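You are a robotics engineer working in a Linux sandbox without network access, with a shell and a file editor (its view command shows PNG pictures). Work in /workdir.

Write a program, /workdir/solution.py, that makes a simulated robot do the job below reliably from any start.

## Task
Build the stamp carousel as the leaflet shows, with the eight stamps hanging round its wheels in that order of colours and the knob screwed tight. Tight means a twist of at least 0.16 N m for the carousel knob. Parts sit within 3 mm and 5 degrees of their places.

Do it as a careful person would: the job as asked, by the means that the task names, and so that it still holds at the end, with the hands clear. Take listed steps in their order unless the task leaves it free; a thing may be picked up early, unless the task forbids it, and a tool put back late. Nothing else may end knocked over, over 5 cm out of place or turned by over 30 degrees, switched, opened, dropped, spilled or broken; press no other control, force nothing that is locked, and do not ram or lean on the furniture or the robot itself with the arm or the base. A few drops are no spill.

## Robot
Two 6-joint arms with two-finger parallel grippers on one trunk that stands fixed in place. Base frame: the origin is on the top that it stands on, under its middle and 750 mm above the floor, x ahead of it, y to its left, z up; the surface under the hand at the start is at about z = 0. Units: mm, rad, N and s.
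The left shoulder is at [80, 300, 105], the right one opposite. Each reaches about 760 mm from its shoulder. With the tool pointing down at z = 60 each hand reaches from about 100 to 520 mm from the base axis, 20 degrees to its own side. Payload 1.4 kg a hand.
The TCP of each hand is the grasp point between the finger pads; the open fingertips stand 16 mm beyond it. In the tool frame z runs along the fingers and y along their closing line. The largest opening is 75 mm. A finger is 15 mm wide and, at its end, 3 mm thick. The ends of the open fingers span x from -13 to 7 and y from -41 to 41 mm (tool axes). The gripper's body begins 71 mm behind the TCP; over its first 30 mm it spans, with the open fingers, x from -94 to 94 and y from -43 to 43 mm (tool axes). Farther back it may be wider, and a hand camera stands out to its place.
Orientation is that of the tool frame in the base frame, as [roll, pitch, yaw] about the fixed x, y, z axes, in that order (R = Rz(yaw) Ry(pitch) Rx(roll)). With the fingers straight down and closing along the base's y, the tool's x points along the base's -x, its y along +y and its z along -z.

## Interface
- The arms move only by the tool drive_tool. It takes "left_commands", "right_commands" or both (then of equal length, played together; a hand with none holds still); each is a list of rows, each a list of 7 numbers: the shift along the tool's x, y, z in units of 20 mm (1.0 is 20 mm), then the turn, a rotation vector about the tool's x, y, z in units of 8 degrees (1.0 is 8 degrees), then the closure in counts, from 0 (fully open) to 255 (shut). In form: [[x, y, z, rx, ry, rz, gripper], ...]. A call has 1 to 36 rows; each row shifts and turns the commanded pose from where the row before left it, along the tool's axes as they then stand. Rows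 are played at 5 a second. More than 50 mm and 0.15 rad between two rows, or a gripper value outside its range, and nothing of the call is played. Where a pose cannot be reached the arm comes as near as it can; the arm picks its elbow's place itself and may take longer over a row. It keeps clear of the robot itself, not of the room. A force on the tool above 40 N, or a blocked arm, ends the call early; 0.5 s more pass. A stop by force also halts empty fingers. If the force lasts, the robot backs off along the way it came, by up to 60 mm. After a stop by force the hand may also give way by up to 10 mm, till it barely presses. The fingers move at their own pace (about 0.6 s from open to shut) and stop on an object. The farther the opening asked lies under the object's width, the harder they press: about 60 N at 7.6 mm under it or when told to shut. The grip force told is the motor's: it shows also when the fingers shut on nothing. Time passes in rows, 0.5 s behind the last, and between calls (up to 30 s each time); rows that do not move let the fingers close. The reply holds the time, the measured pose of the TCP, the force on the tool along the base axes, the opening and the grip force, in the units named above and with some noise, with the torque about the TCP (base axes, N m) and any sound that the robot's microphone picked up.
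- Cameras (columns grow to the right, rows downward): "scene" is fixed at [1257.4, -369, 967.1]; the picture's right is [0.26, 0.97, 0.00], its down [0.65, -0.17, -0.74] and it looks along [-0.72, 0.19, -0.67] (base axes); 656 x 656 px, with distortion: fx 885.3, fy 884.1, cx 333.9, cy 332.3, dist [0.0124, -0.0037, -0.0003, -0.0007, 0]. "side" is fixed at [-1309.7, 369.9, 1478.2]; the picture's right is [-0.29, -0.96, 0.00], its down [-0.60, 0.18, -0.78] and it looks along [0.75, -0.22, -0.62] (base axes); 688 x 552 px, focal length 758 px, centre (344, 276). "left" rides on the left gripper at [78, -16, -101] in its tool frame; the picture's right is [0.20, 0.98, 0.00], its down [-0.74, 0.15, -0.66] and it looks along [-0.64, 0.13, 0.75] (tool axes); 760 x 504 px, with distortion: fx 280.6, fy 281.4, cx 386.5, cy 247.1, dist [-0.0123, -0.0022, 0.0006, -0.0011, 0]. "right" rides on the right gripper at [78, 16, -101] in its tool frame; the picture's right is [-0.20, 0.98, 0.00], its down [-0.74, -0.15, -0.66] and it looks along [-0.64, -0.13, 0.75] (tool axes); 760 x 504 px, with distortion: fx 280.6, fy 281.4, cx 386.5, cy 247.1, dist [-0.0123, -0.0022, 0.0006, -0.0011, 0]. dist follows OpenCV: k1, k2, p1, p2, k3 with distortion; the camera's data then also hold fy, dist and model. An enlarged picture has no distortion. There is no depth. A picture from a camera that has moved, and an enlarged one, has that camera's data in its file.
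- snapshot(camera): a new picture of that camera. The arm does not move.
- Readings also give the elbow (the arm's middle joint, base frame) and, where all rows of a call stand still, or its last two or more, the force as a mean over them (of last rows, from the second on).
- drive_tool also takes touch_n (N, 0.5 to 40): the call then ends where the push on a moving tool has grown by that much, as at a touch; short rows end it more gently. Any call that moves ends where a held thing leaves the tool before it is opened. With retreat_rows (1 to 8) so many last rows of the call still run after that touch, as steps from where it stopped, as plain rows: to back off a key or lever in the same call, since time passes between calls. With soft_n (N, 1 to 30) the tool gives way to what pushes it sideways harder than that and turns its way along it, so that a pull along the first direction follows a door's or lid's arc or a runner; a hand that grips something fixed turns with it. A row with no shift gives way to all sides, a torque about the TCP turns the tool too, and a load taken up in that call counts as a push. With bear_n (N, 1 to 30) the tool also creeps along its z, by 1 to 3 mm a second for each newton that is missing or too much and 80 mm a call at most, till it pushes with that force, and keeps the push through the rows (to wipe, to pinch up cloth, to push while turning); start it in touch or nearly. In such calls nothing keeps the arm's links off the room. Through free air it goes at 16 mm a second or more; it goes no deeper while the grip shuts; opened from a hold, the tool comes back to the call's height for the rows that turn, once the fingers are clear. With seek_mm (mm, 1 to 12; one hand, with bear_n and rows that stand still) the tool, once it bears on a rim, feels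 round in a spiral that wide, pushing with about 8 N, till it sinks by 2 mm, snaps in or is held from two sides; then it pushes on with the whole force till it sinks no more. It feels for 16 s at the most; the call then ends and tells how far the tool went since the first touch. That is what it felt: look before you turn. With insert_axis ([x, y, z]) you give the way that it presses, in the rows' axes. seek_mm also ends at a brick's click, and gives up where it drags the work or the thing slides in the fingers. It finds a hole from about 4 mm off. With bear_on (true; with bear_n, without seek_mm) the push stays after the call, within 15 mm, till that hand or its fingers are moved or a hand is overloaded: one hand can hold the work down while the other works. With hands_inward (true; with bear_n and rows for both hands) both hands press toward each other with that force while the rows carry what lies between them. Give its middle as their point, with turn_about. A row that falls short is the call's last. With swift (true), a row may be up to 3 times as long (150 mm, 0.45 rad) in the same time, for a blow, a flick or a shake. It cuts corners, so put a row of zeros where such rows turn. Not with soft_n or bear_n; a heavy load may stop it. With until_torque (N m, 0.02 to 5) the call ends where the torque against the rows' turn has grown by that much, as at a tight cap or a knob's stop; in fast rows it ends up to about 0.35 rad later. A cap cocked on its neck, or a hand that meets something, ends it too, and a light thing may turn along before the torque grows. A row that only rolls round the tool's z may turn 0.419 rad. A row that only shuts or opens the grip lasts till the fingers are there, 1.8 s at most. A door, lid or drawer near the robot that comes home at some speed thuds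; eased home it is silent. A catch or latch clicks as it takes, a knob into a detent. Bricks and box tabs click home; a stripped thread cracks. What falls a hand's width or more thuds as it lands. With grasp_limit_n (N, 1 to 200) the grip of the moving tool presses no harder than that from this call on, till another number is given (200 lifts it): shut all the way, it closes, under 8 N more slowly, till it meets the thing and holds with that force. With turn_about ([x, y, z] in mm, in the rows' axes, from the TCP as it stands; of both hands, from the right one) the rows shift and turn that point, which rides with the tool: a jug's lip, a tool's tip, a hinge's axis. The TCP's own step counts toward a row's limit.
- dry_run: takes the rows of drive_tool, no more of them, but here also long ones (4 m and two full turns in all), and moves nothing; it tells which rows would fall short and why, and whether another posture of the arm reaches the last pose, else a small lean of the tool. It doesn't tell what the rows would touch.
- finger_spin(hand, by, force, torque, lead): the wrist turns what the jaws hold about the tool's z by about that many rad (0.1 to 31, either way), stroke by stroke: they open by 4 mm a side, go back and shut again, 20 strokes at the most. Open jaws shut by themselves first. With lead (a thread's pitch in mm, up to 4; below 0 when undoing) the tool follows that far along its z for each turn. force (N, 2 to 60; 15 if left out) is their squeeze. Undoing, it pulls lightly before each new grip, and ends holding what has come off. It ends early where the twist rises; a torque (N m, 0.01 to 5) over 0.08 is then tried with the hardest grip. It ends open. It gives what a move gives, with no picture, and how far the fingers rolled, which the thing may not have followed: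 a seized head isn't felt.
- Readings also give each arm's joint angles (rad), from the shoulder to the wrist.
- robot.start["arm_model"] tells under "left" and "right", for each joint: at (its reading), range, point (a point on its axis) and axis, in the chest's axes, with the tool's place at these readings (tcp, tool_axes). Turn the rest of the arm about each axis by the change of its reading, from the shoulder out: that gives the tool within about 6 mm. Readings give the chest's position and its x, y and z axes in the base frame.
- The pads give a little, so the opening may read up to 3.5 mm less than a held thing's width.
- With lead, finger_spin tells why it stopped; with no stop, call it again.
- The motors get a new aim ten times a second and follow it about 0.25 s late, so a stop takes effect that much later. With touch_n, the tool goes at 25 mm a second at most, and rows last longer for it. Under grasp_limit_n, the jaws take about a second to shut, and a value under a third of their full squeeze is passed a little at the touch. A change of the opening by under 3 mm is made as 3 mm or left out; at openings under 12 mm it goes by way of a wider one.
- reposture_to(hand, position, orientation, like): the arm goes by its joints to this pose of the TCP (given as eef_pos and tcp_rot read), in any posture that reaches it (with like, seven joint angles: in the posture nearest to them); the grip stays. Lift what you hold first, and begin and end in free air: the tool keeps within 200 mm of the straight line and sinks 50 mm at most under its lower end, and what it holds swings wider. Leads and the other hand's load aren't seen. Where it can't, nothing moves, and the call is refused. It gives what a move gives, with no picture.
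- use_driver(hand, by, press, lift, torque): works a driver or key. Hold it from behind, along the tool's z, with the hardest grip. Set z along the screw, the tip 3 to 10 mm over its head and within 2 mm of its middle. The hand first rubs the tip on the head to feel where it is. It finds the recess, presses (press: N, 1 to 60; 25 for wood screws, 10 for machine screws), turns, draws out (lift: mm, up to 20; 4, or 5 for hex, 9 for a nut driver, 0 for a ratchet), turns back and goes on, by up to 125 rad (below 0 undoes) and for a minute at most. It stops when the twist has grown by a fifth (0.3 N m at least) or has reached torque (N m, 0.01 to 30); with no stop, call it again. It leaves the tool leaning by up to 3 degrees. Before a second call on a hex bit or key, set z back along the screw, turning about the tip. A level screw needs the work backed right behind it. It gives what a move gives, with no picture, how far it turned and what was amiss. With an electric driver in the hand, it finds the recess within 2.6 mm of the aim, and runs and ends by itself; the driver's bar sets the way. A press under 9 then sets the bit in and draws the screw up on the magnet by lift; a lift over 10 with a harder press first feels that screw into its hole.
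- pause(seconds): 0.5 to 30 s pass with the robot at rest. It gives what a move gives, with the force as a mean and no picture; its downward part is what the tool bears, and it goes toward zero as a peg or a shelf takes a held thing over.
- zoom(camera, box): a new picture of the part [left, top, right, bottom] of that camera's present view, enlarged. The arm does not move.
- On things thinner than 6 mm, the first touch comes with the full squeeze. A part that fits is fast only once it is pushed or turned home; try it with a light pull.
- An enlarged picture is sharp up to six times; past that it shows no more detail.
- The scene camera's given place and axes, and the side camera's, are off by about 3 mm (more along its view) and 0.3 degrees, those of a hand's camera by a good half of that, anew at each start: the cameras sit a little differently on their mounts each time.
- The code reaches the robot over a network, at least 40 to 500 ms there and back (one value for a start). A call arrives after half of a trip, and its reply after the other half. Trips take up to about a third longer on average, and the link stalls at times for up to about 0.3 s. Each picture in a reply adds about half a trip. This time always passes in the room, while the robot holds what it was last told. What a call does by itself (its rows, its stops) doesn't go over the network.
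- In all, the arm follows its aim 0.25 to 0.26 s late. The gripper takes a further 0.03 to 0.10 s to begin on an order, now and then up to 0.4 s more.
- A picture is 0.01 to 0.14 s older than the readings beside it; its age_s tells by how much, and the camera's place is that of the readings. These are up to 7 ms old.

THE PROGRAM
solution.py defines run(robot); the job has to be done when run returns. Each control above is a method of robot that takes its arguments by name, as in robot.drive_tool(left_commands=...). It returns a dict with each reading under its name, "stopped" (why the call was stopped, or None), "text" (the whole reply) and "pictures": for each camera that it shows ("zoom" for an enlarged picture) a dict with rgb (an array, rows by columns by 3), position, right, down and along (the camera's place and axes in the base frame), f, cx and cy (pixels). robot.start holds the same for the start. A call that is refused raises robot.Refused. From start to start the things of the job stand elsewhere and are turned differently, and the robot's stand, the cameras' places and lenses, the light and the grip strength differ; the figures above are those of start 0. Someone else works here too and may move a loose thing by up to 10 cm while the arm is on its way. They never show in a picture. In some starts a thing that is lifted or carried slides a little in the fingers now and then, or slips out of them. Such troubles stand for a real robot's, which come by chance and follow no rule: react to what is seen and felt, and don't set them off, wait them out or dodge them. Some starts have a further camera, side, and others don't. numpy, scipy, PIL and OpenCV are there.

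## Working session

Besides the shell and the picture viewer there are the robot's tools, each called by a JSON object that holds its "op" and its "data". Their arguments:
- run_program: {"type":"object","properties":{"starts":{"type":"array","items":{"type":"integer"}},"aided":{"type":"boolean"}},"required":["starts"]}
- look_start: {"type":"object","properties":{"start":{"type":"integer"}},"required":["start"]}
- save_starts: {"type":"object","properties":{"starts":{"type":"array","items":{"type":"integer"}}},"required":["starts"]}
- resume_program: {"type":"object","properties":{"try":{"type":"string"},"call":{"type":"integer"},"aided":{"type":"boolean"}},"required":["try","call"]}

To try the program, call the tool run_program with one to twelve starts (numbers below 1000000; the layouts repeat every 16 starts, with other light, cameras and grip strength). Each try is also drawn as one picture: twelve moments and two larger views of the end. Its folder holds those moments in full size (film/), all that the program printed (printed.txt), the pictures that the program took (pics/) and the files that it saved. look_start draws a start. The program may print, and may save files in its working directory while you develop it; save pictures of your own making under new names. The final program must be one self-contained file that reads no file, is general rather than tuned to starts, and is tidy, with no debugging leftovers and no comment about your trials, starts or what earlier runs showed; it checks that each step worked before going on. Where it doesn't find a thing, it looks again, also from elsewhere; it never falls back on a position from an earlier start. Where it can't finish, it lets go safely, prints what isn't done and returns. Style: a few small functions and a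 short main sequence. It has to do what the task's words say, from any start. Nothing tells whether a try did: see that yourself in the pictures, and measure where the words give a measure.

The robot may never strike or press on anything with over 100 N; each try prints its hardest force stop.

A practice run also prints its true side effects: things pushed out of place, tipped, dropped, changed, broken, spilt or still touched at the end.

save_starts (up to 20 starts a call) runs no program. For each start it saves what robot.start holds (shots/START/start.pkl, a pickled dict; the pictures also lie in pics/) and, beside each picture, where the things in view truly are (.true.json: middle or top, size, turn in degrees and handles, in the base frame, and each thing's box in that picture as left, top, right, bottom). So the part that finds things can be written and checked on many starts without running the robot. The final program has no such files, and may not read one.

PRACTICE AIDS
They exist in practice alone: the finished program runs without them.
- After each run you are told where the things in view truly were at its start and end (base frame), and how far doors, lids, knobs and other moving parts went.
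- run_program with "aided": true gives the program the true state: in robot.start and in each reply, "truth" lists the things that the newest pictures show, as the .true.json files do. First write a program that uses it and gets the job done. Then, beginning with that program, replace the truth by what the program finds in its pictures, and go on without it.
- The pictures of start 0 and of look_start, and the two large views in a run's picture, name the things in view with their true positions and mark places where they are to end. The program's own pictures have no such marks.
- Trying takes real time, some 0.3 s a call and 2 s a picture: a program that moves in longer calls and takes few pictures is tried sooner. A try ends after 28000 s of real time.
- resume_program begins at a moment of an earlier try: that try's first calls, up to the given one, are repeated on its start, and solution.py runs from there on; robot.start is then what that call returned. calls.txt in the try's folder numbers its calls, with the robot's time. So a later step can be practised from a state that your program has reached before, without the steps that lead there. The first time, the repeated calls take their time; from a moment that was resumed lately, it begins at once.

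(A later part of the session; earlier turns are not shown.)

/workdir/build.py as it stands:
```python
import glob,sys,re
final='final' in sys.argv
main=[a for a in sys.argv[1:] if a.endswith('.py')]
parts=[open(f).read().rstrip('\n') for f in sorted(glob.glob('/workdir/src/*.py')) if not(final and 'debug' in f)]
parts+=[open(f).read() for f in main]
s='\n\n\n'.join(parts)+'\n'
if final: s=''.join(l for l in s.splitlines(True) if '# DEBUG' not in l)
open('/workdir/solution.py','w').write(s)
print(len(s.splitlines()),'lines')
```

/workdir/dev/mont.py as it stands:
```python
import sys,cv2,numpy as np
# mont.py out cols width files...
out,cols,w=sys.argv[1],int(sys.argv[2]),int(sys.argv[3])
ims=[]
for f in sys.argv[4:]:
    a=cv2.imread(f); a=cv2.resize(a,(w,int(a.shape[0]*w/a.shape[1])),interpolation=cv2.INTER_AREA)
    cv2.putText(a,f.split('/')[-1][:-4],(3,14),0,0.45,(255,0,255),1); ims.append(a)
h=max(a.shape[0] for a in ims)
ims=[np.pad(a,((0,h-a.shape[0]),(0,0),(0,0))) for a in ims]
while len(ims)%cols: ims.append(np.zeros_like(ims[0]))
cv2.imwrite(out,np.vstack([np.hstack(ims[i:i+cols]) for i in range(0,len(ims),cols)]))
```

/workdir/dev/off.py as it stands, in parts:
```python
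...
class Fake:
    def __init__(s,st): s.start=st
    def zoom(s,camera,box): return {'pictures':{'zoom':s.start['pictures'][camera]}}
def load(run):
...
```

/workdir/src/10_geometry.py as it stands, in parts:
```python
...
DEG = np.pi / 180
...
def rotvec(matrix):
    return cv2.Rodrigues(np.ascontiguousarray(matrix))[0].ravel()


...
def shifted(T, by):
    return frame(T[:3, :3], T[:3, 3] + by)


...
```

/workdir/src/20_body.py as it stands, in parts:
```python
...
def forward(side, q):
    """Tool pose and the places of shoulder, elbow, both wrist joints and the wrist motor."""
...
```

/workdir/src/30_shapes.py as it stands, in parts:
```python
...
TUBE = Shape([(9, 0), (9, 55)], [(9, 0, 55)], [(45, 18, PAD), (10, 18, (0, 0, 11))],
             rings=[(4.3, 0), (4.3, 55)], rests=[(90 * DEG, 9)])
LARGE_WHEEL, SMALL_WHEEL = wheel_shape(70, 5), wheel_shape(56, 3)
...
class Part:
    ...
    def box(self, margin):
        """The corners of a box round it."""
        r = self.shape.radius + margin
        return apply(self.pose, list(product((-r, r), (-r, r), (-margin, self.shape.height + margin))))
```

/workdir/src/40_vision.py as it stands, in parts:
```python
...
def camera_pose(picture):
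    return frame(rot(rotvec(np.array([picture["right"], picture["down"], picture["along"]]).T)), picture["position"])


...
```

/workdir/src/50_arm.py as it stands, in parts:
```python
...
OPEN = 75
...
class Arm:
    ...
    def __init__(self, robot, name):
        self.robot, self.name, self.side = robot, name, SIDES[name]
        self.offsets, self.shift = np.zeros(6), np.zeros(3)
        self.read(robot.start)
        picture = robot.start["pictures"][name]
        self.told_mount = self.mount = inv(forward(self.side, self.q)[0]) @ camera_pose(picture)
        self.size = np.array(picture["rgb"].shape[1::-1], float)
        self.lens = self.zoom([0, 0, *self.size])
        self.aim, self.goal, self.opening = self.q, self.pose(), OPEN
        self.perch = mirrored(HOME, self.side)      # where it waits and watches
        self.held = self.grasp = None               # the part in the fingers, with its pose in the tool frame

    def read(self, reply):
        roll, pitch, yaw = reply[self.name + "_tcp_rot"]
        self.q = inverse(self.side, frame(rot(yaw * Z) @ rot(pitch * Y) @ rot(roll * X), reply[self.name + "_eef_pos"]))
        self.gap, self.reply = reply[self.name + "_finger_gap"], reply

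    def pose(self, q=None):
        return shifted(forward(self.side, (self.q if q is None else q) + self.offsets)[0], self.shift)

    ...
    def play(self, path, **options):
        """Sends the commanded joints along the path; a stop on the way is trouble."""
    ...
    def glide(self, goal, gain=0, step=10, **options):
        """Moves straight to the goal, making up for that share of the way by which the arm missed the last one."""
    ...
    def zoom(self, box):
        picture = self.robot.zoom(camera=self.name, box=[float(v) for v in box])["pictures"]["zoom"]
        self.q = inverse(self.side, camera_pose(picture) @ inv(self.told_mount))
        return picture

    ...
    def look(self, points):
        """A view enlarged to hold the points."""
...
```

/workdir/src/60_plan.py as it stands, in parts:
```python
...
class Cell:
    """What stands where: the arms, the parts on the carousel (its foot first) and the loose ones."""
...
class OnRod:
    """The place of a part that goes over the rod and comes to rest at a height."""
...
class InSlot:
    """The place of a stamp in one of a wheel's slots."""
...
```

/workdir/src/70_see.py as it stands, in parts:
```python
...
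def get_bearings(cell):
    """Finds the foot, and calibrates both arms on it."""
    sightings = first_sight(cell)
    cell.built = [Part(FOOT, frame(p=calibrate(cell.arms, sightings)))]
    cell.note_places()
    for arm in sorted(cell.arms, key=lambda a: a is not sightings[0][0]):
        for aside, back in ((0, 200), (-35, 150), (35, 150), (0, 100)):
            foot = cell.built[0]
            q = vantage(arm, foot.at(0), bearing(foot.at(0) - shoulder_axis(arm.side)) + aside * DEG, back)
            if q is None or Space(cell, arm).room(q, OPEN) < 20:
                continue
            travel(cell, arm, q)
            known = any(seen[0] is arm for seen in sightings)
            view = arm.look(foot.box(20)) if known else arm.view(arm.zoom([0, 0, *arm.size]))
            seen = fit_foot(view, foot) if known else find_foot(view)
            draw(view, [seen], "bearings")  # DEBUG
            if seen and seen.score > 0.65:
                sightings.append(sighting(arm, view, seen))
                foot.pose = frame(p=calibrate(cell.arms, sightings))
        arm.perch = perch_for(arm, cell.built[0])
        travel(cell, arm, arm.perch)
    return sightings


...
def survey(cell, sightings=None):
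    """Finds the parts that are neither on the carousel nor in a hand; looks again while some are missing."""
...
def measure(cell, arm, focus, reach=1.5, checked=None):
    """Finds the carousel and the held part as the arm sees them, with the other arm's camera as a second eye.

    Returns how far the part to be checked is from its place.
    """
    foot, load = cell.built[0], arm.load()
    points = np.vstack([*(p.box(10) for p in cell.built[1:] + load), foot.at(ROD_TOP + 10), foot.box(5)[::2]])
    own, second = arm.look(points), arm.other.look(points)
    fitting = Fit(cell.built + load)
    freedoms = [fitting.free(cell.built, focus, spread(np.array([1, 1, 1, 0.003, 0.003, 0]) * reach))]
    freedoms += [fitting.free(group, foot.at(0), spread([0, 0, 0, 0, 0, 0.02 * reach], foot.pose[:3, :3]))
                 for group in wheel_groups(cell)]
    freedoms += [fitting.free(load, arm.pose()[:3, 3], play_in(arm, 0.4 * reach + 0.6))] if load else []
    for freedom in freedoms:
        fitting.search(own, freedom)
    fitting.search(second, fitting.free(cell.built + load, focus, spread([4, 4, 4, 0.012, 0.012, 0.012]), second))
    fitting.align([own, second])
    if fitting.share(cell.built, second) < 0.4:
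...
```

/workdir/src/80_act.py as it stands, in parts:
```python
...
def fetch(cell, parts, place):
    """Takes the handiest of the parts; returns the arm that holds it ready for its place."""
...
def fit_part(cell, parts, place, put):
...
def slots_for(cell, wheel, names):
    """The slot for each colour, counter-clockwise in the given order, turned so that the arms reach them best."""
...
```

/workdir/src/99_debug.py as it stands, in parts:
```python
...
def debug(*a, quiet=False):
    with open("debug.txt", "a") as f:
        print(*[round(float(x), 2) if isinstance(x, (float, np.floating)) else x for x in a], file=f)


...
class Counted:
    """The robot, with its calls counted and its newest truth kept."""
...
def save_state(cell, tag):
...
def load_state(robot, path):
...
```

```bash
cd /workdir && grep -v "crept\|route" runs/016_start3/debug.txt | cut -c1-230 | head -95
```

```text
plan  14.29 right 35.0
spot right 0.93 [-8.21 -0.    5.85] in hand [ 8.79 -0.17 94.81]
spot right 0.98 [ 0.32  1.84 -0.6 ] in hand [ 8.91  2.5  54.15]
spot right 0.9 [0.42 0.15 0.21] in hand [10.28  0.24 22.66]
gripped right 17.3 18 21.3 off [ 1.79  0.88 -0.37]
load right 0.99 [0.32 1.09 0.2 ] [-0.22  0.39  0.17]
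measure right [0.9  0.89 1.   0.48] [ 2.8  0.4 -3.4  0.1  0.3 -0. ] [ 0.7  0.5  0.4 -0.1  0.1 -0. ] [-0.6 -2.4  4.5  0.1 -0.1 -0. ]
   truth carousel[339, -49, 91]t0y-143 spacer[344, -47, 228]t0y-3
over the rod [ 0.08 -0.48 23.93] [0.34 0.46]
measure right [0.93 0.84 0.99 0.64] [-2.4 -2.7  3.9  0.1 -0.3 -0. ] [ 0.7  0.9  0.6 -0.   0.1  0. ] [ 1.8  0.1  0.5 -0.1  0.2 -0. ]
   truth carousel[339, -49, 91]t0y-143 spacer[343, -45, 209]t0y-3
over the rod [2.96 3.76 1.52] [0.4  0.31]
measure right [0.93 0.87 0.99 0.77] [ 0.   0.1  0.  -0.  -0.   0. ] [-0.3  0.2  1.   0.3 -0.3  0. ] [ 1.7  0.3  0.7 -0.1  0.2 -0. ]
   truth carousel[339, -49, 91]t0y-143 spacer[340, -48, 216]t1y-3
over the rod [0.41 0.4  8.23] [-0.48 -0.48]
measure right [0.94 0.86 1.   0.96] [-0.9 -0.6 -0.   0.1 -0.2 -0. ] [ 0.1  0.6  0.8  0.1 -0.1  0. ] [ 2.8  0.7  0.4 -0.2  0.4 -0. ]
   truth carousel[339, -49, 91]t0y-143 spacer[341, -48, 212]t1y-3
over the rod [1.52 1.05 4.54] [ 0.1  -0.03]
measure right [0.92 0.87 0.98 0.72] [-0.3  0.4  0.9 -0.1  0.1  0. ] [-0.1  0.1  0.8  0.3 -0.5  0. ] [ 2.7  0.7  0.3 -0.   0.4  0. ]
   truth carousel[339, -49, 91]t0y-143 spacer[340, -49, 212]t0y-3
over the rod [0.45 0.09 3.28] [-0.44 -0.31]
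measure right [0.97 0.89 0.97 0.87] [-0.5  0.2  0.1  0.  -0.1  0. ] [ 0.5  0.4  0.5  0.1 -0.1 -0. ] [ 3.3  0.3  0.2 -0.1  0.5  0. ]
   truth carousel[339, -49, 91]t0y-143 spacer[340, -49, 204]t0y-3
over the rod [ 0.56  0.07 -4.91] [-0.13 -0.03]
measure right [0.95 0.87 0.97 0.93] [-0.2  0.1 -0.2  0.  -0.   0. ] [ 0.4  0.8  0.7 -0.   0.2 -0. ] [ 3.6  0.2  0.1 -0.1  0.5  0. ]
   truth carousel[339, -49, 91]t0y-143 spacer[340, -49, 203]t0y-3
over the rod [ 0.64  0.14 -5.73] [0.1  0.12]
measure right [0.86 0.88 0.   0.  ] [ 1.3  0.5 -1.5 -0.2  0.3  0. ] [ 0.8 -0.2  2.2  0.2  0.2 -0. ]
   truth carousel[339, -49, 91]t0y-143 spacer[339, -49, 46]t0y62
   checked 0.92 0.95 [0.02 0.27 1.34] [ 0.81  0.69 -0.  ]
=== state rod16 call 118 time 0 139.8 real 109
plan  14.45 left 35.0
spot left 0.97 [-0.39 -2.59  8.25] in hand [-2.47 -3.81 87.19]
spot left 0.9 [ 0.83  0.52 -0.72] in hand [ 4.23  0.89 44.87]
spot left 0.71 [ 0.49 -0.2  -0.41] in hand [ 2.75 -0.22 12.88]
gripped left 22.3 24 23.3 off [-0.58 -0.09 -0.37]
load left 0.88 [-0.52 -1.66 -0.35] [-0.28 -0.49 -0.41]
measure left [0.8  0.85 0.9  0.87] [ 0.7  0.3 -0.8 -0.1 -0.2 -0.2] [ 0.9  3.2  3.3 -0.   0.3  0. ] [-0.6 -2.5 -6.2 -0.9  0.   1.1]
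   truth carousel[339, -49, 91]t0y-143 large[335, -45, 208]t2y-73 spacer[339, -49, 46]t0y62
over the rod [-4.96  4.4  14.35] [ 0.97 -1.77]
measure left [0.73 0.85 0.89 0.86] [ 0.8  0.6 -0.5  0.  -0.   0.1] [ 1.4  1.4  0.4 -0.1 -0.   0. ] [-2.  -3.7 -6.7 -0.8  0.1  1. ]
   truth carousel[339, -49, 91]t0y-143 large[339, -49, 196]t3y-73 spacer[339, -49, 46]t0y62
over the rod [-1.16  0.01  2.73] [ 1.37 -2.15]
measure left [0.72 0.87 0.9  0.87] [ 1.1  0.4 -0.4 -0.  -0.   0. ] [-0.  -0.2  0.1  0.   0.   0. ] [-2.2 -3.6 -6.8 -0.8  0.   0.9]
   truth carousel[339, -49, 91]t0y-143 large[341, -48, 197]t2y-73 spacer[339, -49, 46]t0y62
over the rod [1.13 1.13 3.88] [ 1.37 -1.87]
measure left [0.76 0.87 0.9  0.85] [ 1.1  0.5 -0.4  0.   0.   0. ] [-0.4 -0.3  0.1 -0.   0.   0. ] [-1.7 -3.3 -6.8 -0.8  0.   1. ]
   truth carousel[339, -49, 91]t0y-143 large[341, -48, 198]t2y-73 spacer[339, -49, 46]t0y62
over the rod [1.11 0.98 4.17] [ 1.31 -1.86]
measure left [0.76 0.9  0.89 0.87] [ 0.9  0.4 -0.7  0.   0.  -0. ] [-0.6 -0.3 -0.1  0.   0.   0. ] [-1.  -3.1 -6.7 -0.9  0.1  1.1]
   truth carousel[339, -49, 91]t0y-143 large[341, -48, 195]t2y-73 spacer[339, -49, 46]t0y62
over the rod [0.87 1.09 2.08] [ 1.39 -1.99]
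measure left [0.73 0.84 0.9  0.86] [ 0.9  0.5 -0.8  0.   0.1 -0. ] [-0.6 -0.5  0.1 -0.  -0.   0. ] [-0.3 -2.6 -6.8 -0.9  0.1  1.2]
   truth carousel[339, -49, 91]t0y-143 large[341, -48, 195]t3y-73 spacer[339, -49, 46]t0y62
over the rod [0.71 1.22 1.74] [ 1.44 -2.04]
measure left [0.74 0.89 0.9  0.89] [ 0.9  0.5 -0.4 -0.   0.1  0. ] [-0.1 -0.1 -0.1  0.  -0.   0. ] [-0.2 -2.4 -6.8 -0.8  0.   1.2]
   truth carousel[339, -49, 91]t0y-143 large[341, -48, 197]t2y-73 spacer[339, -49, 46]t0y62
over the rod [0.43 0.88 3.59] [ 1.36 -1.94]
measure left [0.75 0.85 0.9  0.86] [ 1.3  1.  -0.9 -0.1  0.   0.1] [ 1.1  0.9 -0.2 -0.   0.   0. ] [-1.5 -3.4 -6.5 -0.8  0.   1.1]
   truth carousel[339, -49, 91]t0y-143 large[340, -49, 184]t3y-73 spacer[339, -49, 46]t0y62
over the rod [-0.42  0.54 -9.47] [ 1.6  -2.26]
measure left [0.94 0.86 0.   0.  ] [0.42] [-0.8 -0.4  1.9  0.1 -0.2  0. ] [-2.6 -5.9 -6.  -0.7 -0.1  1. ]
   truth carousel[339, -49, 91]t0y-143 large[340, -49, 84]t0y-73 spacer[339, -49, 46]t0y62
   checked 0.95 0.92 [ 0.19 -0.11  0.56] [-0.05 -0.1   0.  ]
=== state rod71 call 190 time 198.5 139.8 real 185
plan red 19.83 right 50.0
spot right 0.84 [-0.33 -0.8   2.4 ] in hand [ 20.52   0.63 106.49]
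spot right 0.77 [-0.55  1.69 -0.01] in hand [19.36  2.05 55.91]
spot right 0.81 [ 0.38 -0.93  0.23] in hand [19.35 -1.07 23.  ]
gripped right 23.1 24 22.7 off [ 1.55 -0.15 -1.43]
load right 0.79 [ 1.    0.21 -0.04] [ 0.34 -1.07 -1.11]
measure right [0.85 0.87 0.81 0.81] [1.4] [-0.7 -0.9  1.   0.4  0.  -0. ] [-0.3 -5.1  3.5  0.4 -0.4  0. ] [-0.9  4.6  2.  -0.1  0.7 -1.3]
   truth carousel[339, -49, 91]t0y-143 large[340, -49, 84]t0y-73 urgent[429, -87, 76]t3y-5 spacer[339, -49, 46]t0y62
before the slot [44.69 -6.35 10.3 ]
measure right [0.85 0.87 0.79 0.83] [-0.02] [-0.2  0.4  0.9  0.5 -0.1 -0. ] [ 0.1 -0.2  0.   0.   0.   0. ] [-1.   4.8  2.  -0.1  0.8 -1.3]
   truth carousel[339, -49, 91]t0y-143 large[340, -49, 84]t0y-73 urgent[415, -74, 74]t2y-3 spacer[339, -49, 46]t0y62
before the slot [28.1   0.88  8.24]
measure right [0.84 0.87 0.81 0.76] [0.12] [-0.2  0.9  0.6  1.5 -0.8  0.1] [-0.1  0.7  0.3 -0.   0.1 -0. ] [-1.   4.1  1.6 -0.1  0.6 -1.3]
   truth carousel[339, -49, 91]t0y-143 large[340, -49, 84]t0y-73 urgent[388, -66, 73]t3y-3 spacer[339, -49, 46]t0y62
in the slot [-0.28  0.15  7.61] [ 0.12 -0.52 -0.98]
measure right [0.83 0.87 0.   0.  ] [-0.26] [ 1.2 -2.   0.4  0.  -0.   0. ] [-2.2  6.2  1.2 -0.1  0.7 -0.9]
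   truth carousel[339, -49, 91]t0y-143 large[340, -49, 84]t0y-73 urgent[389, -66, 65]t1y-7 spacer[339, -49, 46]t0y62
   checked 0.88 0.76 [ 1.37  0.11 -0.2 ] [ 0.42 -0.63 -0.  ]
=== state red call 246 time 198.5 265.0 real 266
plan blue 17.38 left 50.0
spot left 0.8 [ 1.6 -0.2  7.7] in hand [ 14.25   0.07 101.15]
spot left 0.78 [0.89 2.27 0.21] in hand [17.89 -1.22 54.86]
spot left 0.77 [-0.28 -0.81 -0.5 ] in hand [16.49 -2.18 22.76]
gripped left 23.1 24 21.6 off [-2.36 -0.1   0.51]
load left 0.83 [-0.51 -1.88 -1.17] [ 0.67 -1.58 -0.81]
measure left [0.81 0.83 0.74 0.7 ] [ 0.9  0.3 -0.5  0.5  0.6  0.2] [-0.93] [ 0.1  7.1  4.2  0.4  0.1 -0. ] [-4.2 -6.3 -5.  -1.2  0.   0.8]
   truth carousel[339, -49, 91]t0y-143 large[340, -49, 84]t0y-73 urgent[389, -66, 65]t1y-7 shipped[400, 28, 81]t1y-20 spacer[339, -49, 46]t0y62
before the slot [46.44 -2.41 15.56]
measure left [0.81 0.84 0.8  0.61] [ 1.1  0.9 -1.2 -0.5 -0.5  0.2] [-0.09] [-1.1 -1.4  0.5 -0.  -0.   0. ] [-3.1 -4.8 -5.9 -1.3  0.   0.8]
   truth carousel[339, -49, 91]t0y-143 large[340, -49, 84]t0y-73 urgent[389, -66, 65]t1y-7 shipped[390, 18, 74]t1y-22 spacer[339, -49, 46]t0y62
```

```bash
cd /workdir && ls runs/016_start3/dbg | tr '\n' ' '; python3 dev/mont.py /tmp/m.jpg 3 640 runs/016_start3/dbg/0{19,20,23,24,25,26,37,38,39}_*.jpg
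```

```text
001_spot.jpg 002_spot.jpg 003_spot.jpg 004_load.jpg 005_measure.jpg 006_measure.jpg 007_measure.jpg 008_measure.jpg 009_measure.jpg 010_measure.jpg 011_measure.jpg 012_measure.jpg 013_measure.jpg 014_measure.jpg 015_measure.jpg 016_measure.jpg 017_measure.jpg 018_measure.jpg 019_measure.jpg 020_measure.jpg 021_spot.jpg 022_spot.jpg 023_spot.jpg 024_load.jpg 025_measure.jpg 026_measure.jpg 027_measure.jpg 028_measure.jpg 029_measure.jpg 030_measure.jpg 031_measure.jpg 032_measure.jpg 033_measure.jpg 034_measure.jpg 035_measure.jpg 036_measure.jpg 037_measure.jpg 038_measure.jpg 039_measure.jpg 040_measure.jpg 041_measure.jpg 042_measure.jpg 043_spot.jpg 044_spot.jpg 045_spot.jpg 046_load.jpg 047_measure.jpg 048_measure.jpg 049_measure.jpg 050_measure.jpg 051_measure.jpg 052_measure.jpg 053_measure.jpg 054_measure.jpg 055_spot.jpg 056_spot.jpg 057_spot.jpg 058_load.jpg 059_measure.jpg 060_measure.jpg 061_measure.jpg 062_measure.jpg 063_measure.jpg 064_measure.jpg 065_measure.jpg 066_measure.jpg 067_spot.jpg 068_spot.jpg 069_spot.jpg 070_load.jpg 071_measure.jpg 072_measure.jpg 073_measure.jpg 074_measure.jpg 075_measure.jpg 076_measure.jpg 077_measure.jpg 078_measure.jpg 079_spot.jpg 080_spot.jpg 081_spot.jpg 082_load.jpg 083_measure.jpg 084_measure.jpg 085_measure.jpg 086_measure.jpg 087_measure.jpg 088_measure.jpg 089_measure.jpg 090_measure.jpg 091_spot.jpg 092_spot.jpg 093_spot.jpg 094_load.jpg 095_measure.jpg 096_measure.jpg 097_measure.jpg 098_measure.jpg 099_measure.jpg 100_measure.jpg 101_measure.jpg 102_measure.jpg 103_measure.jpg 104_measure.jpg 
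```

View /tmp/m.jpg

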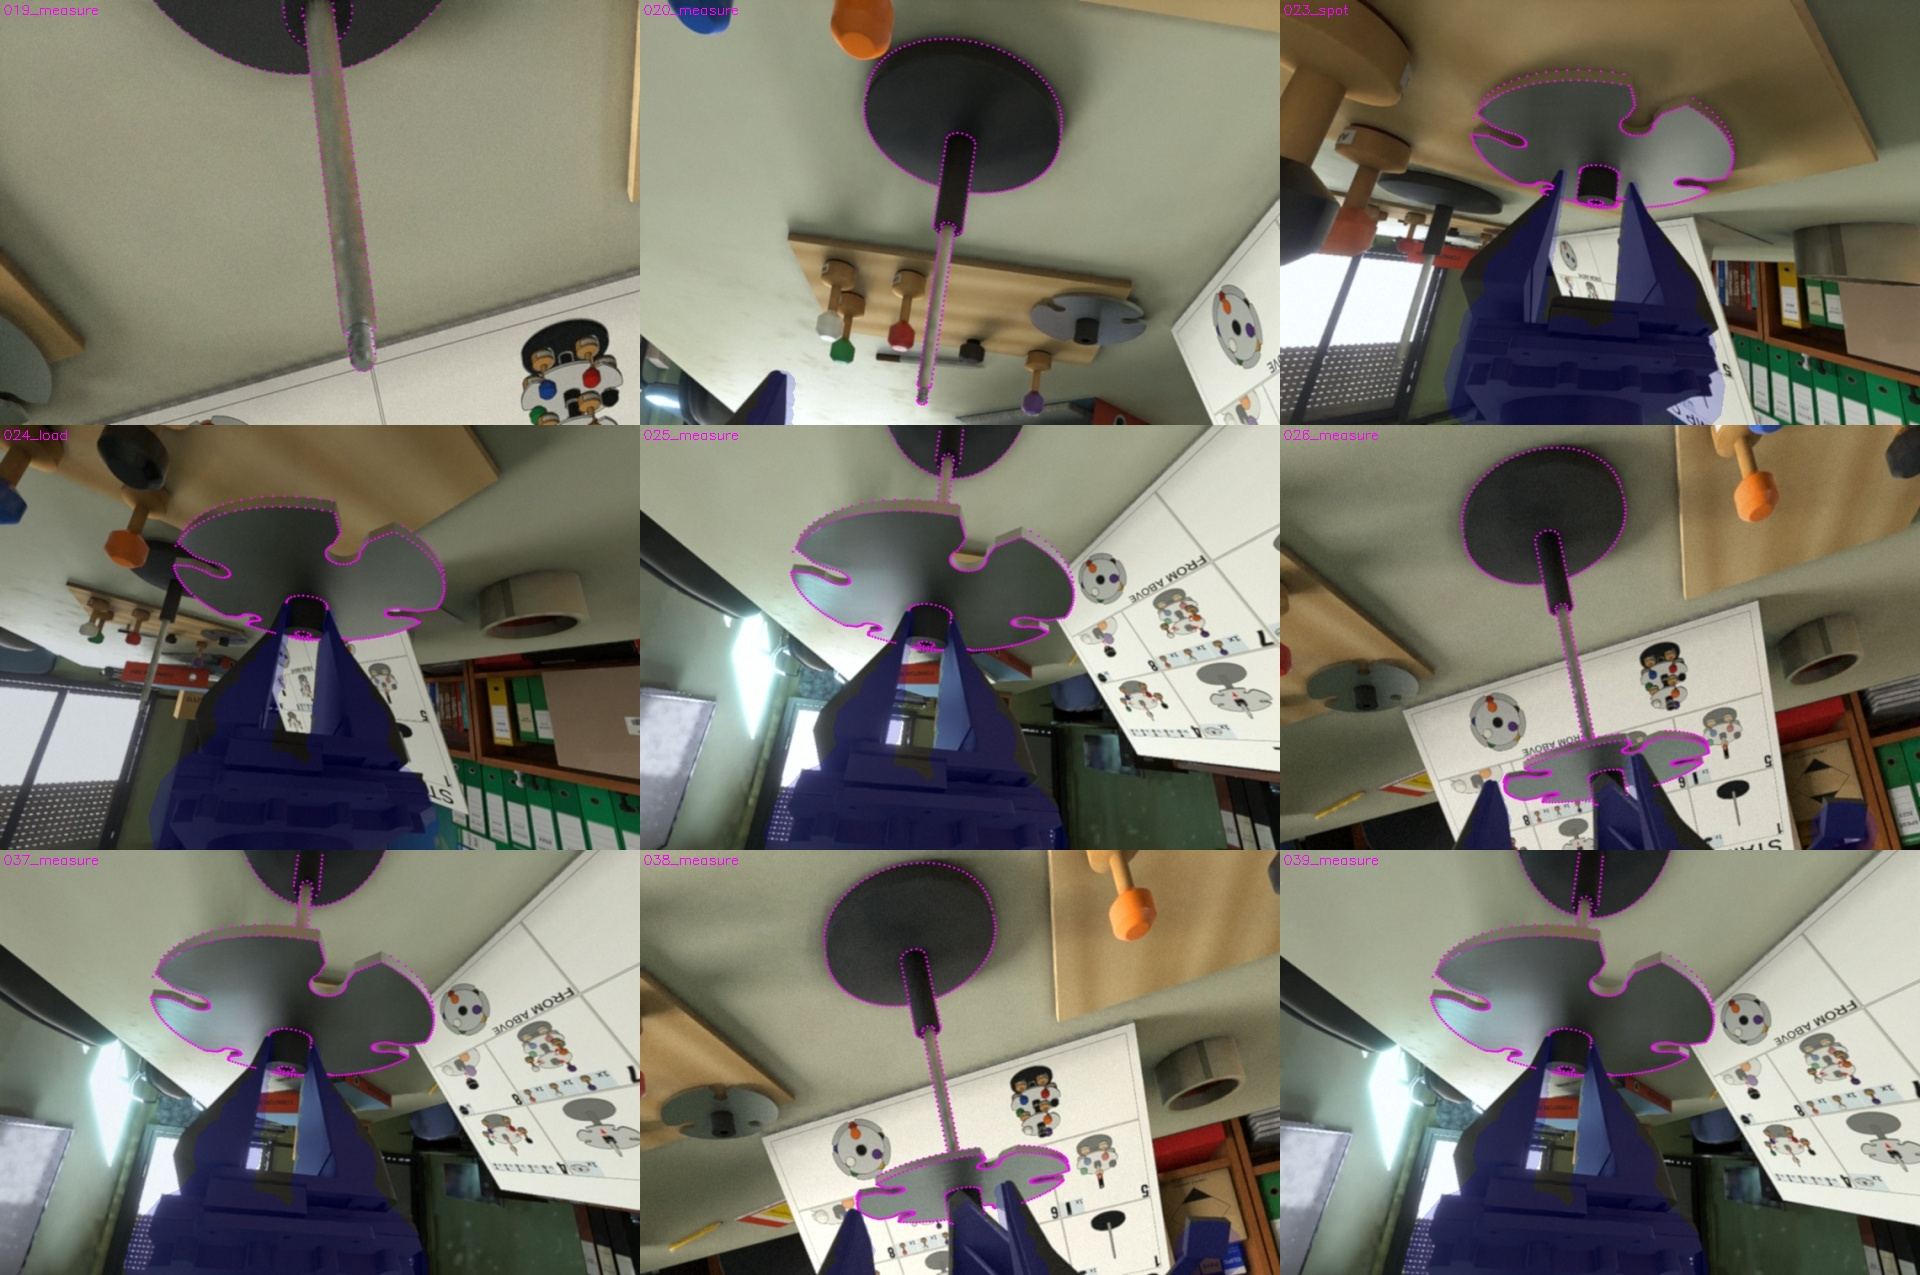

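```bash
cd /workdir && cat runs/016_start3/pics/$(ls runs/016_start3/pics | grep json | tail -1); cat runs/013_start3/pics/000_left.json; ls runs/016_start3/*.pkl; cat > dev/e2.py <<'EOF'
def run(robot):
    robot = Counted(robot, 190)
    cell = load_state(robot, "/workdir/runs/016_start3/state_rod71.pkl")
    for arm in cell.arms:
        debug(arm.name, "mount", arm.told_mount[:3, 3])
        for k in range(3):
            arm.glide(shifted(arm.goal, [5, 0, -6]))
            a = forward(arm.side, arm.q)[0]
            r = robot.zoom(camera=arm.name, box=[0, 0, 100, 66])
            debug(list(r.keys()))
            c = camera_pose(r["pictures"]["zoom"])
            arm.play([arm.aim])
            b = forward(arm.side, arm.q)[0]
            debug("reply", (inv(a) @ c)[:3, 3], "later", (inv(b) @ c)[:3, 3], rotvec((inv(arm.told_mount) @ inv(b) @ c)[:3, :3]) / DEG, (b - a)[:3, 3], arm.q - arm.reply[arm.name + "_joint angles"])
EOF
python3 build.py dev/e2.py
```

```text
{"position": [90.5, 236.9, 289.7], "right": [0.6754, 0.7222, -0.1492], "down": [0.1467, 0.0666, 0.987], "along": [0.7227, -0.6885, -0.0609], "f": 793.2, "cx": 445.8, "cy": 612.6, "age_s": 0.024}{"position": [229.7, 279.4, 223.1], "right": [-0.206, 0.9785, -0.0037], "down": [0.7456, 0.1594, 0.6471], "along": [0.6338, 0.1305, -0.7625], "f": 280.6, "cx": 386.5, "cy": 247.1, "fy": 281.4, "dist": [-0.0123, -0.0022, 0.0006, -0.0011, 0], "model": "radial", "age_s": 0.035}runs/016_start3/state_black.pkl
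runs/016_start3/state_blue.pkl
runs/016_start3/state_green.pkl
runs/016_start3/state_red.pkl
runs/016_start3/state_rod16.pkl
runs/016_start3/state_rod71.pkl
runs/016_start3/state_yellow.pkl
1574 lines
```

{"op": "resume_program", "data": {"try": "016_start3", "call": 190, "aided": true}}

```text
start 3: the program crashed; ended at 200 s after 3 calls; force stops 0; side effects: none; picture: runs/017_start3/film.png
truly, at the start (base frame, mm): carousel foot middle [339.0, -49.0, 91.0], turned -143.0 degrees; spacer tube middle [141.0, 8.0, 36.0], turned 114.0 degrees; large stamp wheel middle [253.0, 147.0, 19.0], turned -45.0 degrees; urgent stamp middle [455.0, -228.0, 43.0], turned -44.0 degrees; shipped stamp middle [173.0, -25.0, 43.0], turned -45.0 degrees; checked stamp middle [456.0, -320.0, 43.0], turned -44.0 degrees; draft stamp middle [62.0, 145.0, 35.0], turned -60.0 degrees; void stamp middle [163.0, 89.0, 43.0], turned 83.0 degrees; spacer tube middle [527.0, -340.0, 36.0], turned -44.0 degrees; small stamp wheel middle [599.0, -131.0, 19.0], turned 41.0 degrees; filed stamp middle [219.0, 21.0, 43.0], turned -45.0 degrees; received stamp middle [409.0, -274.0, 43.0], turned -44.0 degrees; export stamp middle [655.0, -234.0, 43.0], turned -9.0 degrees; carousel knob middle [595.0, -280.0, 20.0], turned -44.0 degrees; tape roll middle [403.0, 382.0, 24.0], turned -135.0 degrees; right stamp board middle [533.0, -241.0, 12.0], turned -44.0 degrees
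truly, at the end (base frame, mm): carousel foot middle [339.0, -49.0, 91.0], turned -143.0 degrees; spacer tube middle [141.0, 8.0, 36.0], turned 114.0 degrees; large stamp wheel middle [339.0, -49.0, 84.0], turned -73.0 degrees; urgent stamp middle [455.0, -228.0, 43.0], turned -44.0 degrees; shipped stamp middle [173.0, -25.0, 43.0], turned -45.0 degrees; checked stamp middle [456.0, -320.0, 43.0], turned -44.0 degrees; draft stamp middle [62.0, 145.0, 35.0], turned -60.0 degrees; void stamp middle [163.0, 89.0, 43.0], turned 83.0 degrees; spacer tube middle [339.0, -50.0, 46.0], turned 5.0 degrees; small stamp wheel middle [599.0, -131.0, 19.0], turned 41.0 degrees; filed stamp middle [219.0, 21.0, 43.0], turned -45.0 degrees; received stamp middle [409.0, -274.0, 43.0], turned -44.0 degrees; export stamp middle [655.0, -234.0, 43.0], turned -9.0 degrees; carousel knob middle [595.0, -280.0, 20.0], turned -44.0 degrees; left stamp board middle [205.0, 99.0, 12.0], turned -45.0 degrees; tape roll middle [403.0, 382.0, 24.0], turned -135.0 degrees
Traceback (most recent call last):
  File "solution.py", line 1573, in run
    debug("reply", (inv(a) @ c)[:3, 3], "later", (inv(b) @ c)[:3, 3], rotvec((inv(arm.told_mount) @ inv(b) @ c)[:3, :3]) / DEG, (b - a)[:3, 3], arm.q - arm.reply[arm.name + "_joint angles"])
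                                                                                                                                                ~~~~~~^~~~~~~~~~~~~~~~~~~~~~~~~~~~~~~~~~~~~~~
ValueError: operands could not be broadcast together with shapes (6,) (7,)
```

```bash
cd /workdir && cat runs/017_start3/debug.txt
```

```text
left mount [  76.94  -16.84 -100.65]
['stopped', 'text', '6.60 times; it has an f, cx and cy of its own', 'truth', 'pictures']
```

```bash
cd /workdir && sed -i 's/, arm.q - arm.reply\[arm.name + "_joint angles"\])/)/; /debug(list/d' dev/e2.py && python3 build.py dev/e2.py
```

```text
1573 lines
```

{"op": "resume_program", "data": {"try": "016_start3", "call": 190, "aided": true}}

```text
start 3: the program ran to its end; ended at 208 s after 18 calls; force stops 0; side effects: none; picture: runs/018_start3/film.png
truly, at the start (base frame, mm): carousel foot middle [339.0, -49.0, 91.0], turned -143.0 degrees; spacer tube middle [141.0, 8.0, 36.0], turned 114.0 degrees; large stamp wheel middle [253.0, 147.0, 19.0], turned -45.0 degrees; urgent stamp middle [455.0, -228.0, 43.0], turned -44.0 degrees; shipped stamp middle [173.0, -25.0, 43.0], turned -45.0 degrees; checked stamp middle [456.0, -320.0, 43.0], turned -44.0 degrees; draft stamp middle [62.0, 145.0, 35.0], turned -60.0 degrees; void stamp middle [163.0, 89.0, 43.0], turned 83.0 degrees; spacer tube middle [527.0, -340.0, 36.0], turned -44.0 degrees; small stamp wheel middle [599.0, -131.0, 19.0], turned 41.0 degrees; filed stamp middle [219.0, 21.0, 43.0], turned -45.0 degrees; received stamp middle [409.0, -274.0, 43.0], turned -44.0 degrees; export stamp middle [655.0, -234.0, 43.0], turned -9.0 degrees; carousel knob middle [595.0, -280.0, 20.0], turned -44.0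 degrees; tape roll middle [403.0, 382.0, 24.0], turned -135.0 degrees; right stamp board middle [533.0, -241.0, 12.0], turned -44.0 degrees
truly, at the end (base frame, mm): carousel foot middle [339.0, -49.0, 91.0], turned -143.0 degrees; spacer tube middle [141.0, 8.0, 36.0], turned 114.0 degrees; large stamp wheel middle [339.0, -49.0, 84.0], turned -73.0 degrees; urgent stamp middle [455.0, -228.0, 43.0], turned -44.0 degrees; shipped stamp middle [173.0, -25.0, 43.0], turned -45.0 degrees; checked stamp middle [456.0, -320.0, 43.0], turned -44.0 degrees; draft stamp middle [62.0, 145.0, 35.0], turned -60.0 degrees; void stamp middle [163.0, 89.0, 43.0], turned 83.0 degrees; spacer tube middle [339.0, -50.0, 46.0], turned 5.0 degrees; small stamp wheel middle [599.0, -131.0, 19.0], turned 41.0 degrees; filed stamp middle [219.0, 21.0, 43.0], turned -45.0 degrees; received stamp middle [409.0, -274.0, 43.0], turned -44.0 degrees; export stamp middle [655.0, -234.0, 43.0], turned -9.0 degrees; carousel knob middle [595.0, -280.0, 20.0], turned -44.0 degrees; left stamp board middle [205.0, 99.0, 12.0], turned -45.0 degrees; tape roll middle [403.0, 382.0, 24.0], turned -135.0 degrees
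```

```bash
cd /workdir && cat runs/018_start3/debug.txt
```

```text
left mount [  76.94  -16.84 -100.65]
reply [  77.58  -15.69 -100.13] later [  77.73  -15.43 -100.07] [-0.06 -0.07 -0.01] [ 0.  -0.  -0.1]
reply [  77.47  -15.26 -100.05] later [  77.34  -15.32 -100.07] [-0.04 -0.01  0.06] [-0.   0.1 -0.1]
reply [ 77.16 -15.78 -99.9 ] later [ 77.04 -15.85 -99.98] [0.01 0.01 0.  ] [0.1 0.1 0. ]
right mount [  78.31   16.5  -101.13]
reply [  77.28   16.52 -101.  ] later [  77.35   16.79 -101.17] [0.03 0.02 0.05] [ 0.3 -0.1 -0.1]
reply [  77.74   16.16 -101.32] later [  77.7    16.58 -101.41] [-0.05  0.09  0.07] [ 0.3 -0.3 -0.1]
reply [  77.64   16.59 -101.08] later [  77.59   16.66 -101.04] [-0.05  0.09  0.08] [-0.  -0.1 -0. ]
```

```bash
cd /workdir && python3 - <<'EOF'
s=open('src/50_arm.py').read()
a=s.index('        self.read(robot.start)'); b=s.index('        self.perch = mirrored')
s=s[:a]+'''        self.read(robot.drive_tool(**{name + "_commands": [[0] * 7]}))
        self.size = np.array(robot.start["pictures"][name]["rgb"].shape[1::-1], float)
        self.lens = robot.zoom(camera=name, box=[0, 0, *self.size.tolist()])["pictures"]["zoom"]
        self.told_mount = self.mount = inv(forward(self.side, self.q)[0]) @ camera_pose(self.lens)
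        self.aim, self.goal, self.opening = self.q, self.pose(), OPEN
'''+s[b:]
open('src/50_arm.py','w').write(s)
s=open('src/70_see.py').read()
s=s.replace('''    own, second = arm.look(points), arm.other.look(points)
    fitting''','''    own, second = arm.look(points), arm.other.look(points)
    load = arm.load()
    fitting''').replace('''    foot, load = cell.built[0], arm.load()
    points = np.vstack([*(p.box(10) for p in cell.built[1:] + load)''','''    foot = cell.built[0]
    points = np.vstack([*(p.box(10) for p in cell.built[1:] + arm.load())''')
open('src/70_see.py','w').write(s)
s=open('dev/off.py').read()
s=s.replace('''    def zoom(s,camera,box)''','''    def drive_tool(s,**k): return s.start
    def zoom(s,camera,box)''')
open('dev/off.py','w').write(s)
EOF
cat > dev/main1.py <<'EOF'
def run(robot):
    robot = Counted(robot)
    cell = Cell(robot)
    try:
        survey(cell, get_bearings(cell))
        save_state(cell, "survey")
        for base, wheel, names in ((18, LARGE_WHEEL, ("red", "blue", "green", "yellow", "black")), (95, SMALL_WHEEL, ("orange", "white", "purple"))):
            for shape, height in ((TUBE, base), (wheel, base + 55)):
                fit_part(cell, [p for p in cell.loose if p.shape is shape], OnRod(cell, height), thread)
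                save_state(cell, f"rod{height}")
            wheel = cell.built[-1]
            for name, slot in slots_for(cell, wheel, names).items():
                fit_part(cell, [p for p in cell.loose if p.name == name], InSlot(cell, wheel, slot), hang)
                save_state(cell, name)
        fetch(cell, cell.loose, OnRod(cell, 172))
        save_state(cell, "knob")
    except Trouble as t:
        print("trouble", t)
EOF
python3 build.py dev/main1.py
```

```text
1578 lines
```

{"op": "run_program", "data": {"starts": [3,4,9], "aided": true}}

```text
start 3: the program ran to its end; ended at 693 s after 566 calls; force stops 0; side effects: none; picture: runs/019_start3/film.png
truly, at the start (base frame, mm): carousel foot middle [339.0, -49.0, 91.0], turned -143.0 degrees; spacer tube middle [141.0, 8.0, 36.0], turned 114.0 degrees; large stamp wheel middle [253.0, 147.0, 19.0], turned -45.0 degrees; urgent stamp middle [455.0, -228.0, 43.0], turned -44.0 degrees; shipped stamp middle [173.0, -25.0, 43.0], turned -45.0 degrees; checked stamp middle [456.0, -320.0, 43.0], turned -44.0 degrees; draft stamp middle [62.0, 145.0, 35.0], turned -60.0 degrees; void stamp middle [163.0, 89.0, 43.0], turned 83.0 degrees; spacer tube middle [527.0, -340.0, 36.0], turned -44.0 degrees; small stamp wheel middle [599.0, -131.0, 19.0], turned 41.0 degrees; filed stamp middle [219.0, 21.0, 43.0], turned -45.0 degrees; received stamp middle [409.0, -274.0, 43.0], turned -44.0 degrees; export stamp middle [655.0, -234.0, 43.0], turned -9.0 degrees; carousel knob middle [595.0, -280.0, 20.0], turned -44.0 degrees; tape roll middle [403.0, 382.0, 24.0], turned -135.0 degrees; right stamp board middle [533.0, -241.0, 12.0], turned -44.0 degrees
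truly, at the end (base frame, mm): carousel foot middle [339.0, -49.0, 91.0], turned -143.0 degrees; spacer tube middle [339.0, -49.0, 123.0], turned 53.0 degrees; large stamp wheel middle [339.0, -49.0, 84.0], turned -73.0 degrees; urgent stamp middle [388.0, -66.0, 65.0], turned 13.0 degrees; shipped stamp middle [370.0, -7.0, 65.0], turned -26.0 degrees; checked stamp middle [310.0, -7.0, 65.0], turned -11.0 degrees; draft stamp middle [289.0, -64.0, 65.0], turned -107.0 degrees; void stamp middle [337.0, -101.0, 65.0], turned 32.0 degrees; spacer tube middle [339.0, -49.0, 46.0], turned 62.0 degrees; small stamp wheel middle [599.0, -131.0, 19.0], turned 41.0 degrees; filed stamp middle [219.0, 21.0, 43.0], turned -45.0 degrees; received stamp middle [409.0, -274.0, 43.0], turned -44.0 degrees; export stamp middle [655.0, -234.0, 43.0], turned -9.0 degrees; carousel knob middle [595.0, -280.0, 20.0], turned -44.0 degrees; left stamp board middle [205.0, 99.0, 12.0], turned -45.0 degrees; tape roll middle [403.0, 382.0, 24.0], turned -135.0 degrees
trouble no way to take the part

start 4: the program ran to its end; ended at 19 s after 12 calls; force stops 0; side effects: none; picture: runs/019_start4/film.png
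truly, at the start (base frame, mm): carousel foot middle [271.0, 133.0, 91.0], turned -177.0 degrees; spacer tube middle [254.0, 459.0, 28.0], turned 148.0 degrees; large stamp wheel middle [421.0, 320.0, 19.0], turned 7.0 degrees; urgent stamp middle [284.0, -68.0, 43.0], turned -93.0 degrees; shipped stamp middle [186.0, 279.0, 43.0], turned 16.0 degrees; checked stamp middle [215.0, -129.0, 43.0], turned -93.0 degrees; draft stamp middle [265.0, 256.0, 43.0], turned 72.0 degrees; void stamp middle [315.0, 291.0, 43.0], turned 85.0 degrees; spacer tube middle [246.0, -196.0, 36.0], turned -93.0 degrees; small stamp wheel middle [415.0, -69.0, 19.0], turned -6.0 degrees; filed stamp middle [219.0, 331.0, 43.0], turned -101.0 degrees; received stamp middle [219.0, -64.0, 43.0], turned -93.0 degrees; export stamp middle [430.0, -213.0, 43.0], turned -25.0 degrees; carousel knob middle [373.0, -274.0, 12.0], turned 74.0 degrees; left stamp board middle [315.0, 325.0, 12.0], turned -90.0 degrees; ballpoint pen middle [271.0, -320.0, 4.0], turned -172.0 degrees
truly, at the end (base frame, mm): carousel foot middle [271.0, 133.0, 91.0], turned -177.0 degrees; spacer tube middle [254.0, 459.0, 28.0], turned 148.0 degrees; large stamp wheel middle [421.0, 320.0, 19.0], turned 7.0 degrees; urgent stamp middle [284.0, -68.0, 43.0], turned -93.0 degrees; shipped stamp middle [186.0, 279.0, 43.0], turned 16.0 degrees; checked stamp middle [215.0, -129.0, 43.0], turned -93.0 degrees; draft stamp middle [265.0, 256.0, 43.0], turned 72.0 degrees; void stamp middle [315.0, 291.0, 43.0], turned 85.0 degrees; spacer tube middle [246.0, -196.0, 36.0], turned -93.0 degrees; small stamp wheel middle [415.0, -69.0, 19.0], turned -6.0 degrees; filed stamp middle [219.0, 331.0, 43.0], turned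 -101.0 degrees; received stamp middle [219.0, -64.0, 43.0], turned -93.0 degrees; export stamp middle [430.0, -213.0, 43.0], turned -25.0 degrees; carousel knob middle [373.0, -274.0, 12.0], turned 74.0 degrees; left stamp board middle [315.0, 325.0, 12.0], turned -90.0 degrees; right stamp board middle [325.0, -135.0, 12.0], turned -93.0 degrees
trouble the left arm was stopped: None

start 9: the program ran to its end; ended at 345 s after 230 calls; force stops 0; side effects: none; picture: runs/019_start9/film.png
truly, at the start (base frame, mm): carousel foot middle [324.0, 116.0, 91.0], turned -80.0 degrees; spacer tube middle [202.0, 434.0, 28.0], turned 103.0 degrees; large stamp wheel middle [393.0, 308.0, 19.0], turned -93.0 degrees; urgent stamp middle [273.0, -106.0, 43.0], turned -86.0 degrees; shipped stamp middle [151.0, 260.0, 35.0], turned 127.0 degrees; checked stamp middle [213.0, -175.0, 43.0], turned -86.0 degrees; draft stamp middle [279.0, 314.0, 43.0], turned -93.0 degrees; void stamp middle [204.0, 338.0, 43.0], turned 137.0 degrees; spacer tube middle [252.0, -237.0, 36.0], turned -86.0 degrees; small stamp wheel middle [440.0, -204.0, 19.0], turned -5.0 degrees; filed stamp middle [236.0, 249.0, 43.0], turned 29.0 degrees; received stamp middle [463.0, -92.0, 43.0], turned 41.0 degrees; export stamp middle [366.0, -115.0, 43.0], turned 85.0 degrees; carousel knob middle [342.0, -239.0, 20.0], turned -86.0 degrees; left stamp board middle [324.0, 312.0, 12.0], turned -93.0 degrees; ballpoint pen middle [271.0, -320.0, 4.0], turned -172.0 degrees
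truly, at the end (base frame, mm): carousel foot middle [324.0, 116.0, 91.0], turned -80.0 degrees; spacer tube middle [325.0, 116.0, 46.0], turned -7.0 degrees; large stamp wheel middle [324.0, 116.0, 84.0], turned -146.0 degrees; urgent stamp middle [295.0, 159.0, 65.0], turned -55.0 degrees; shipped stamp middle [151.0, 260.0, 35.0], turned 127.0 degrees; checked stamp middle [213.0, -175.0, 43.0], turned -86.0 degrees; draft stamp middle [279.0, 314.0, 43.0], turned -93.0 degrees; void stamp middle [204.0, 338.0, 43.0], turned 137.0 degrees; spacer tube middle [252.0, -237.0, 36.0], turned -86.0 degrees; small stamp wheel middle [440.0, -204.0, 19.0], turned -5.0 degrees; filed stamp middle [236.0, 249.0, 43.0], turned 29.0 degrees; received stamp middle [463.0, -92.0, 43.0], turned 41.0 degrees; export stamp middle [366.0, -115.0, 43.0], turned 85.0 degrees; carousel knob middle [342.0, -239.0, 20.0], turned -86.0 degrees; right stamp board middle [322.0, -168.0, 12.0], turned -86.0 degrees; left stamp board middle [324.0, 312.0, 12.0], turned -93.0 degrees
trouble no way to take the part
```

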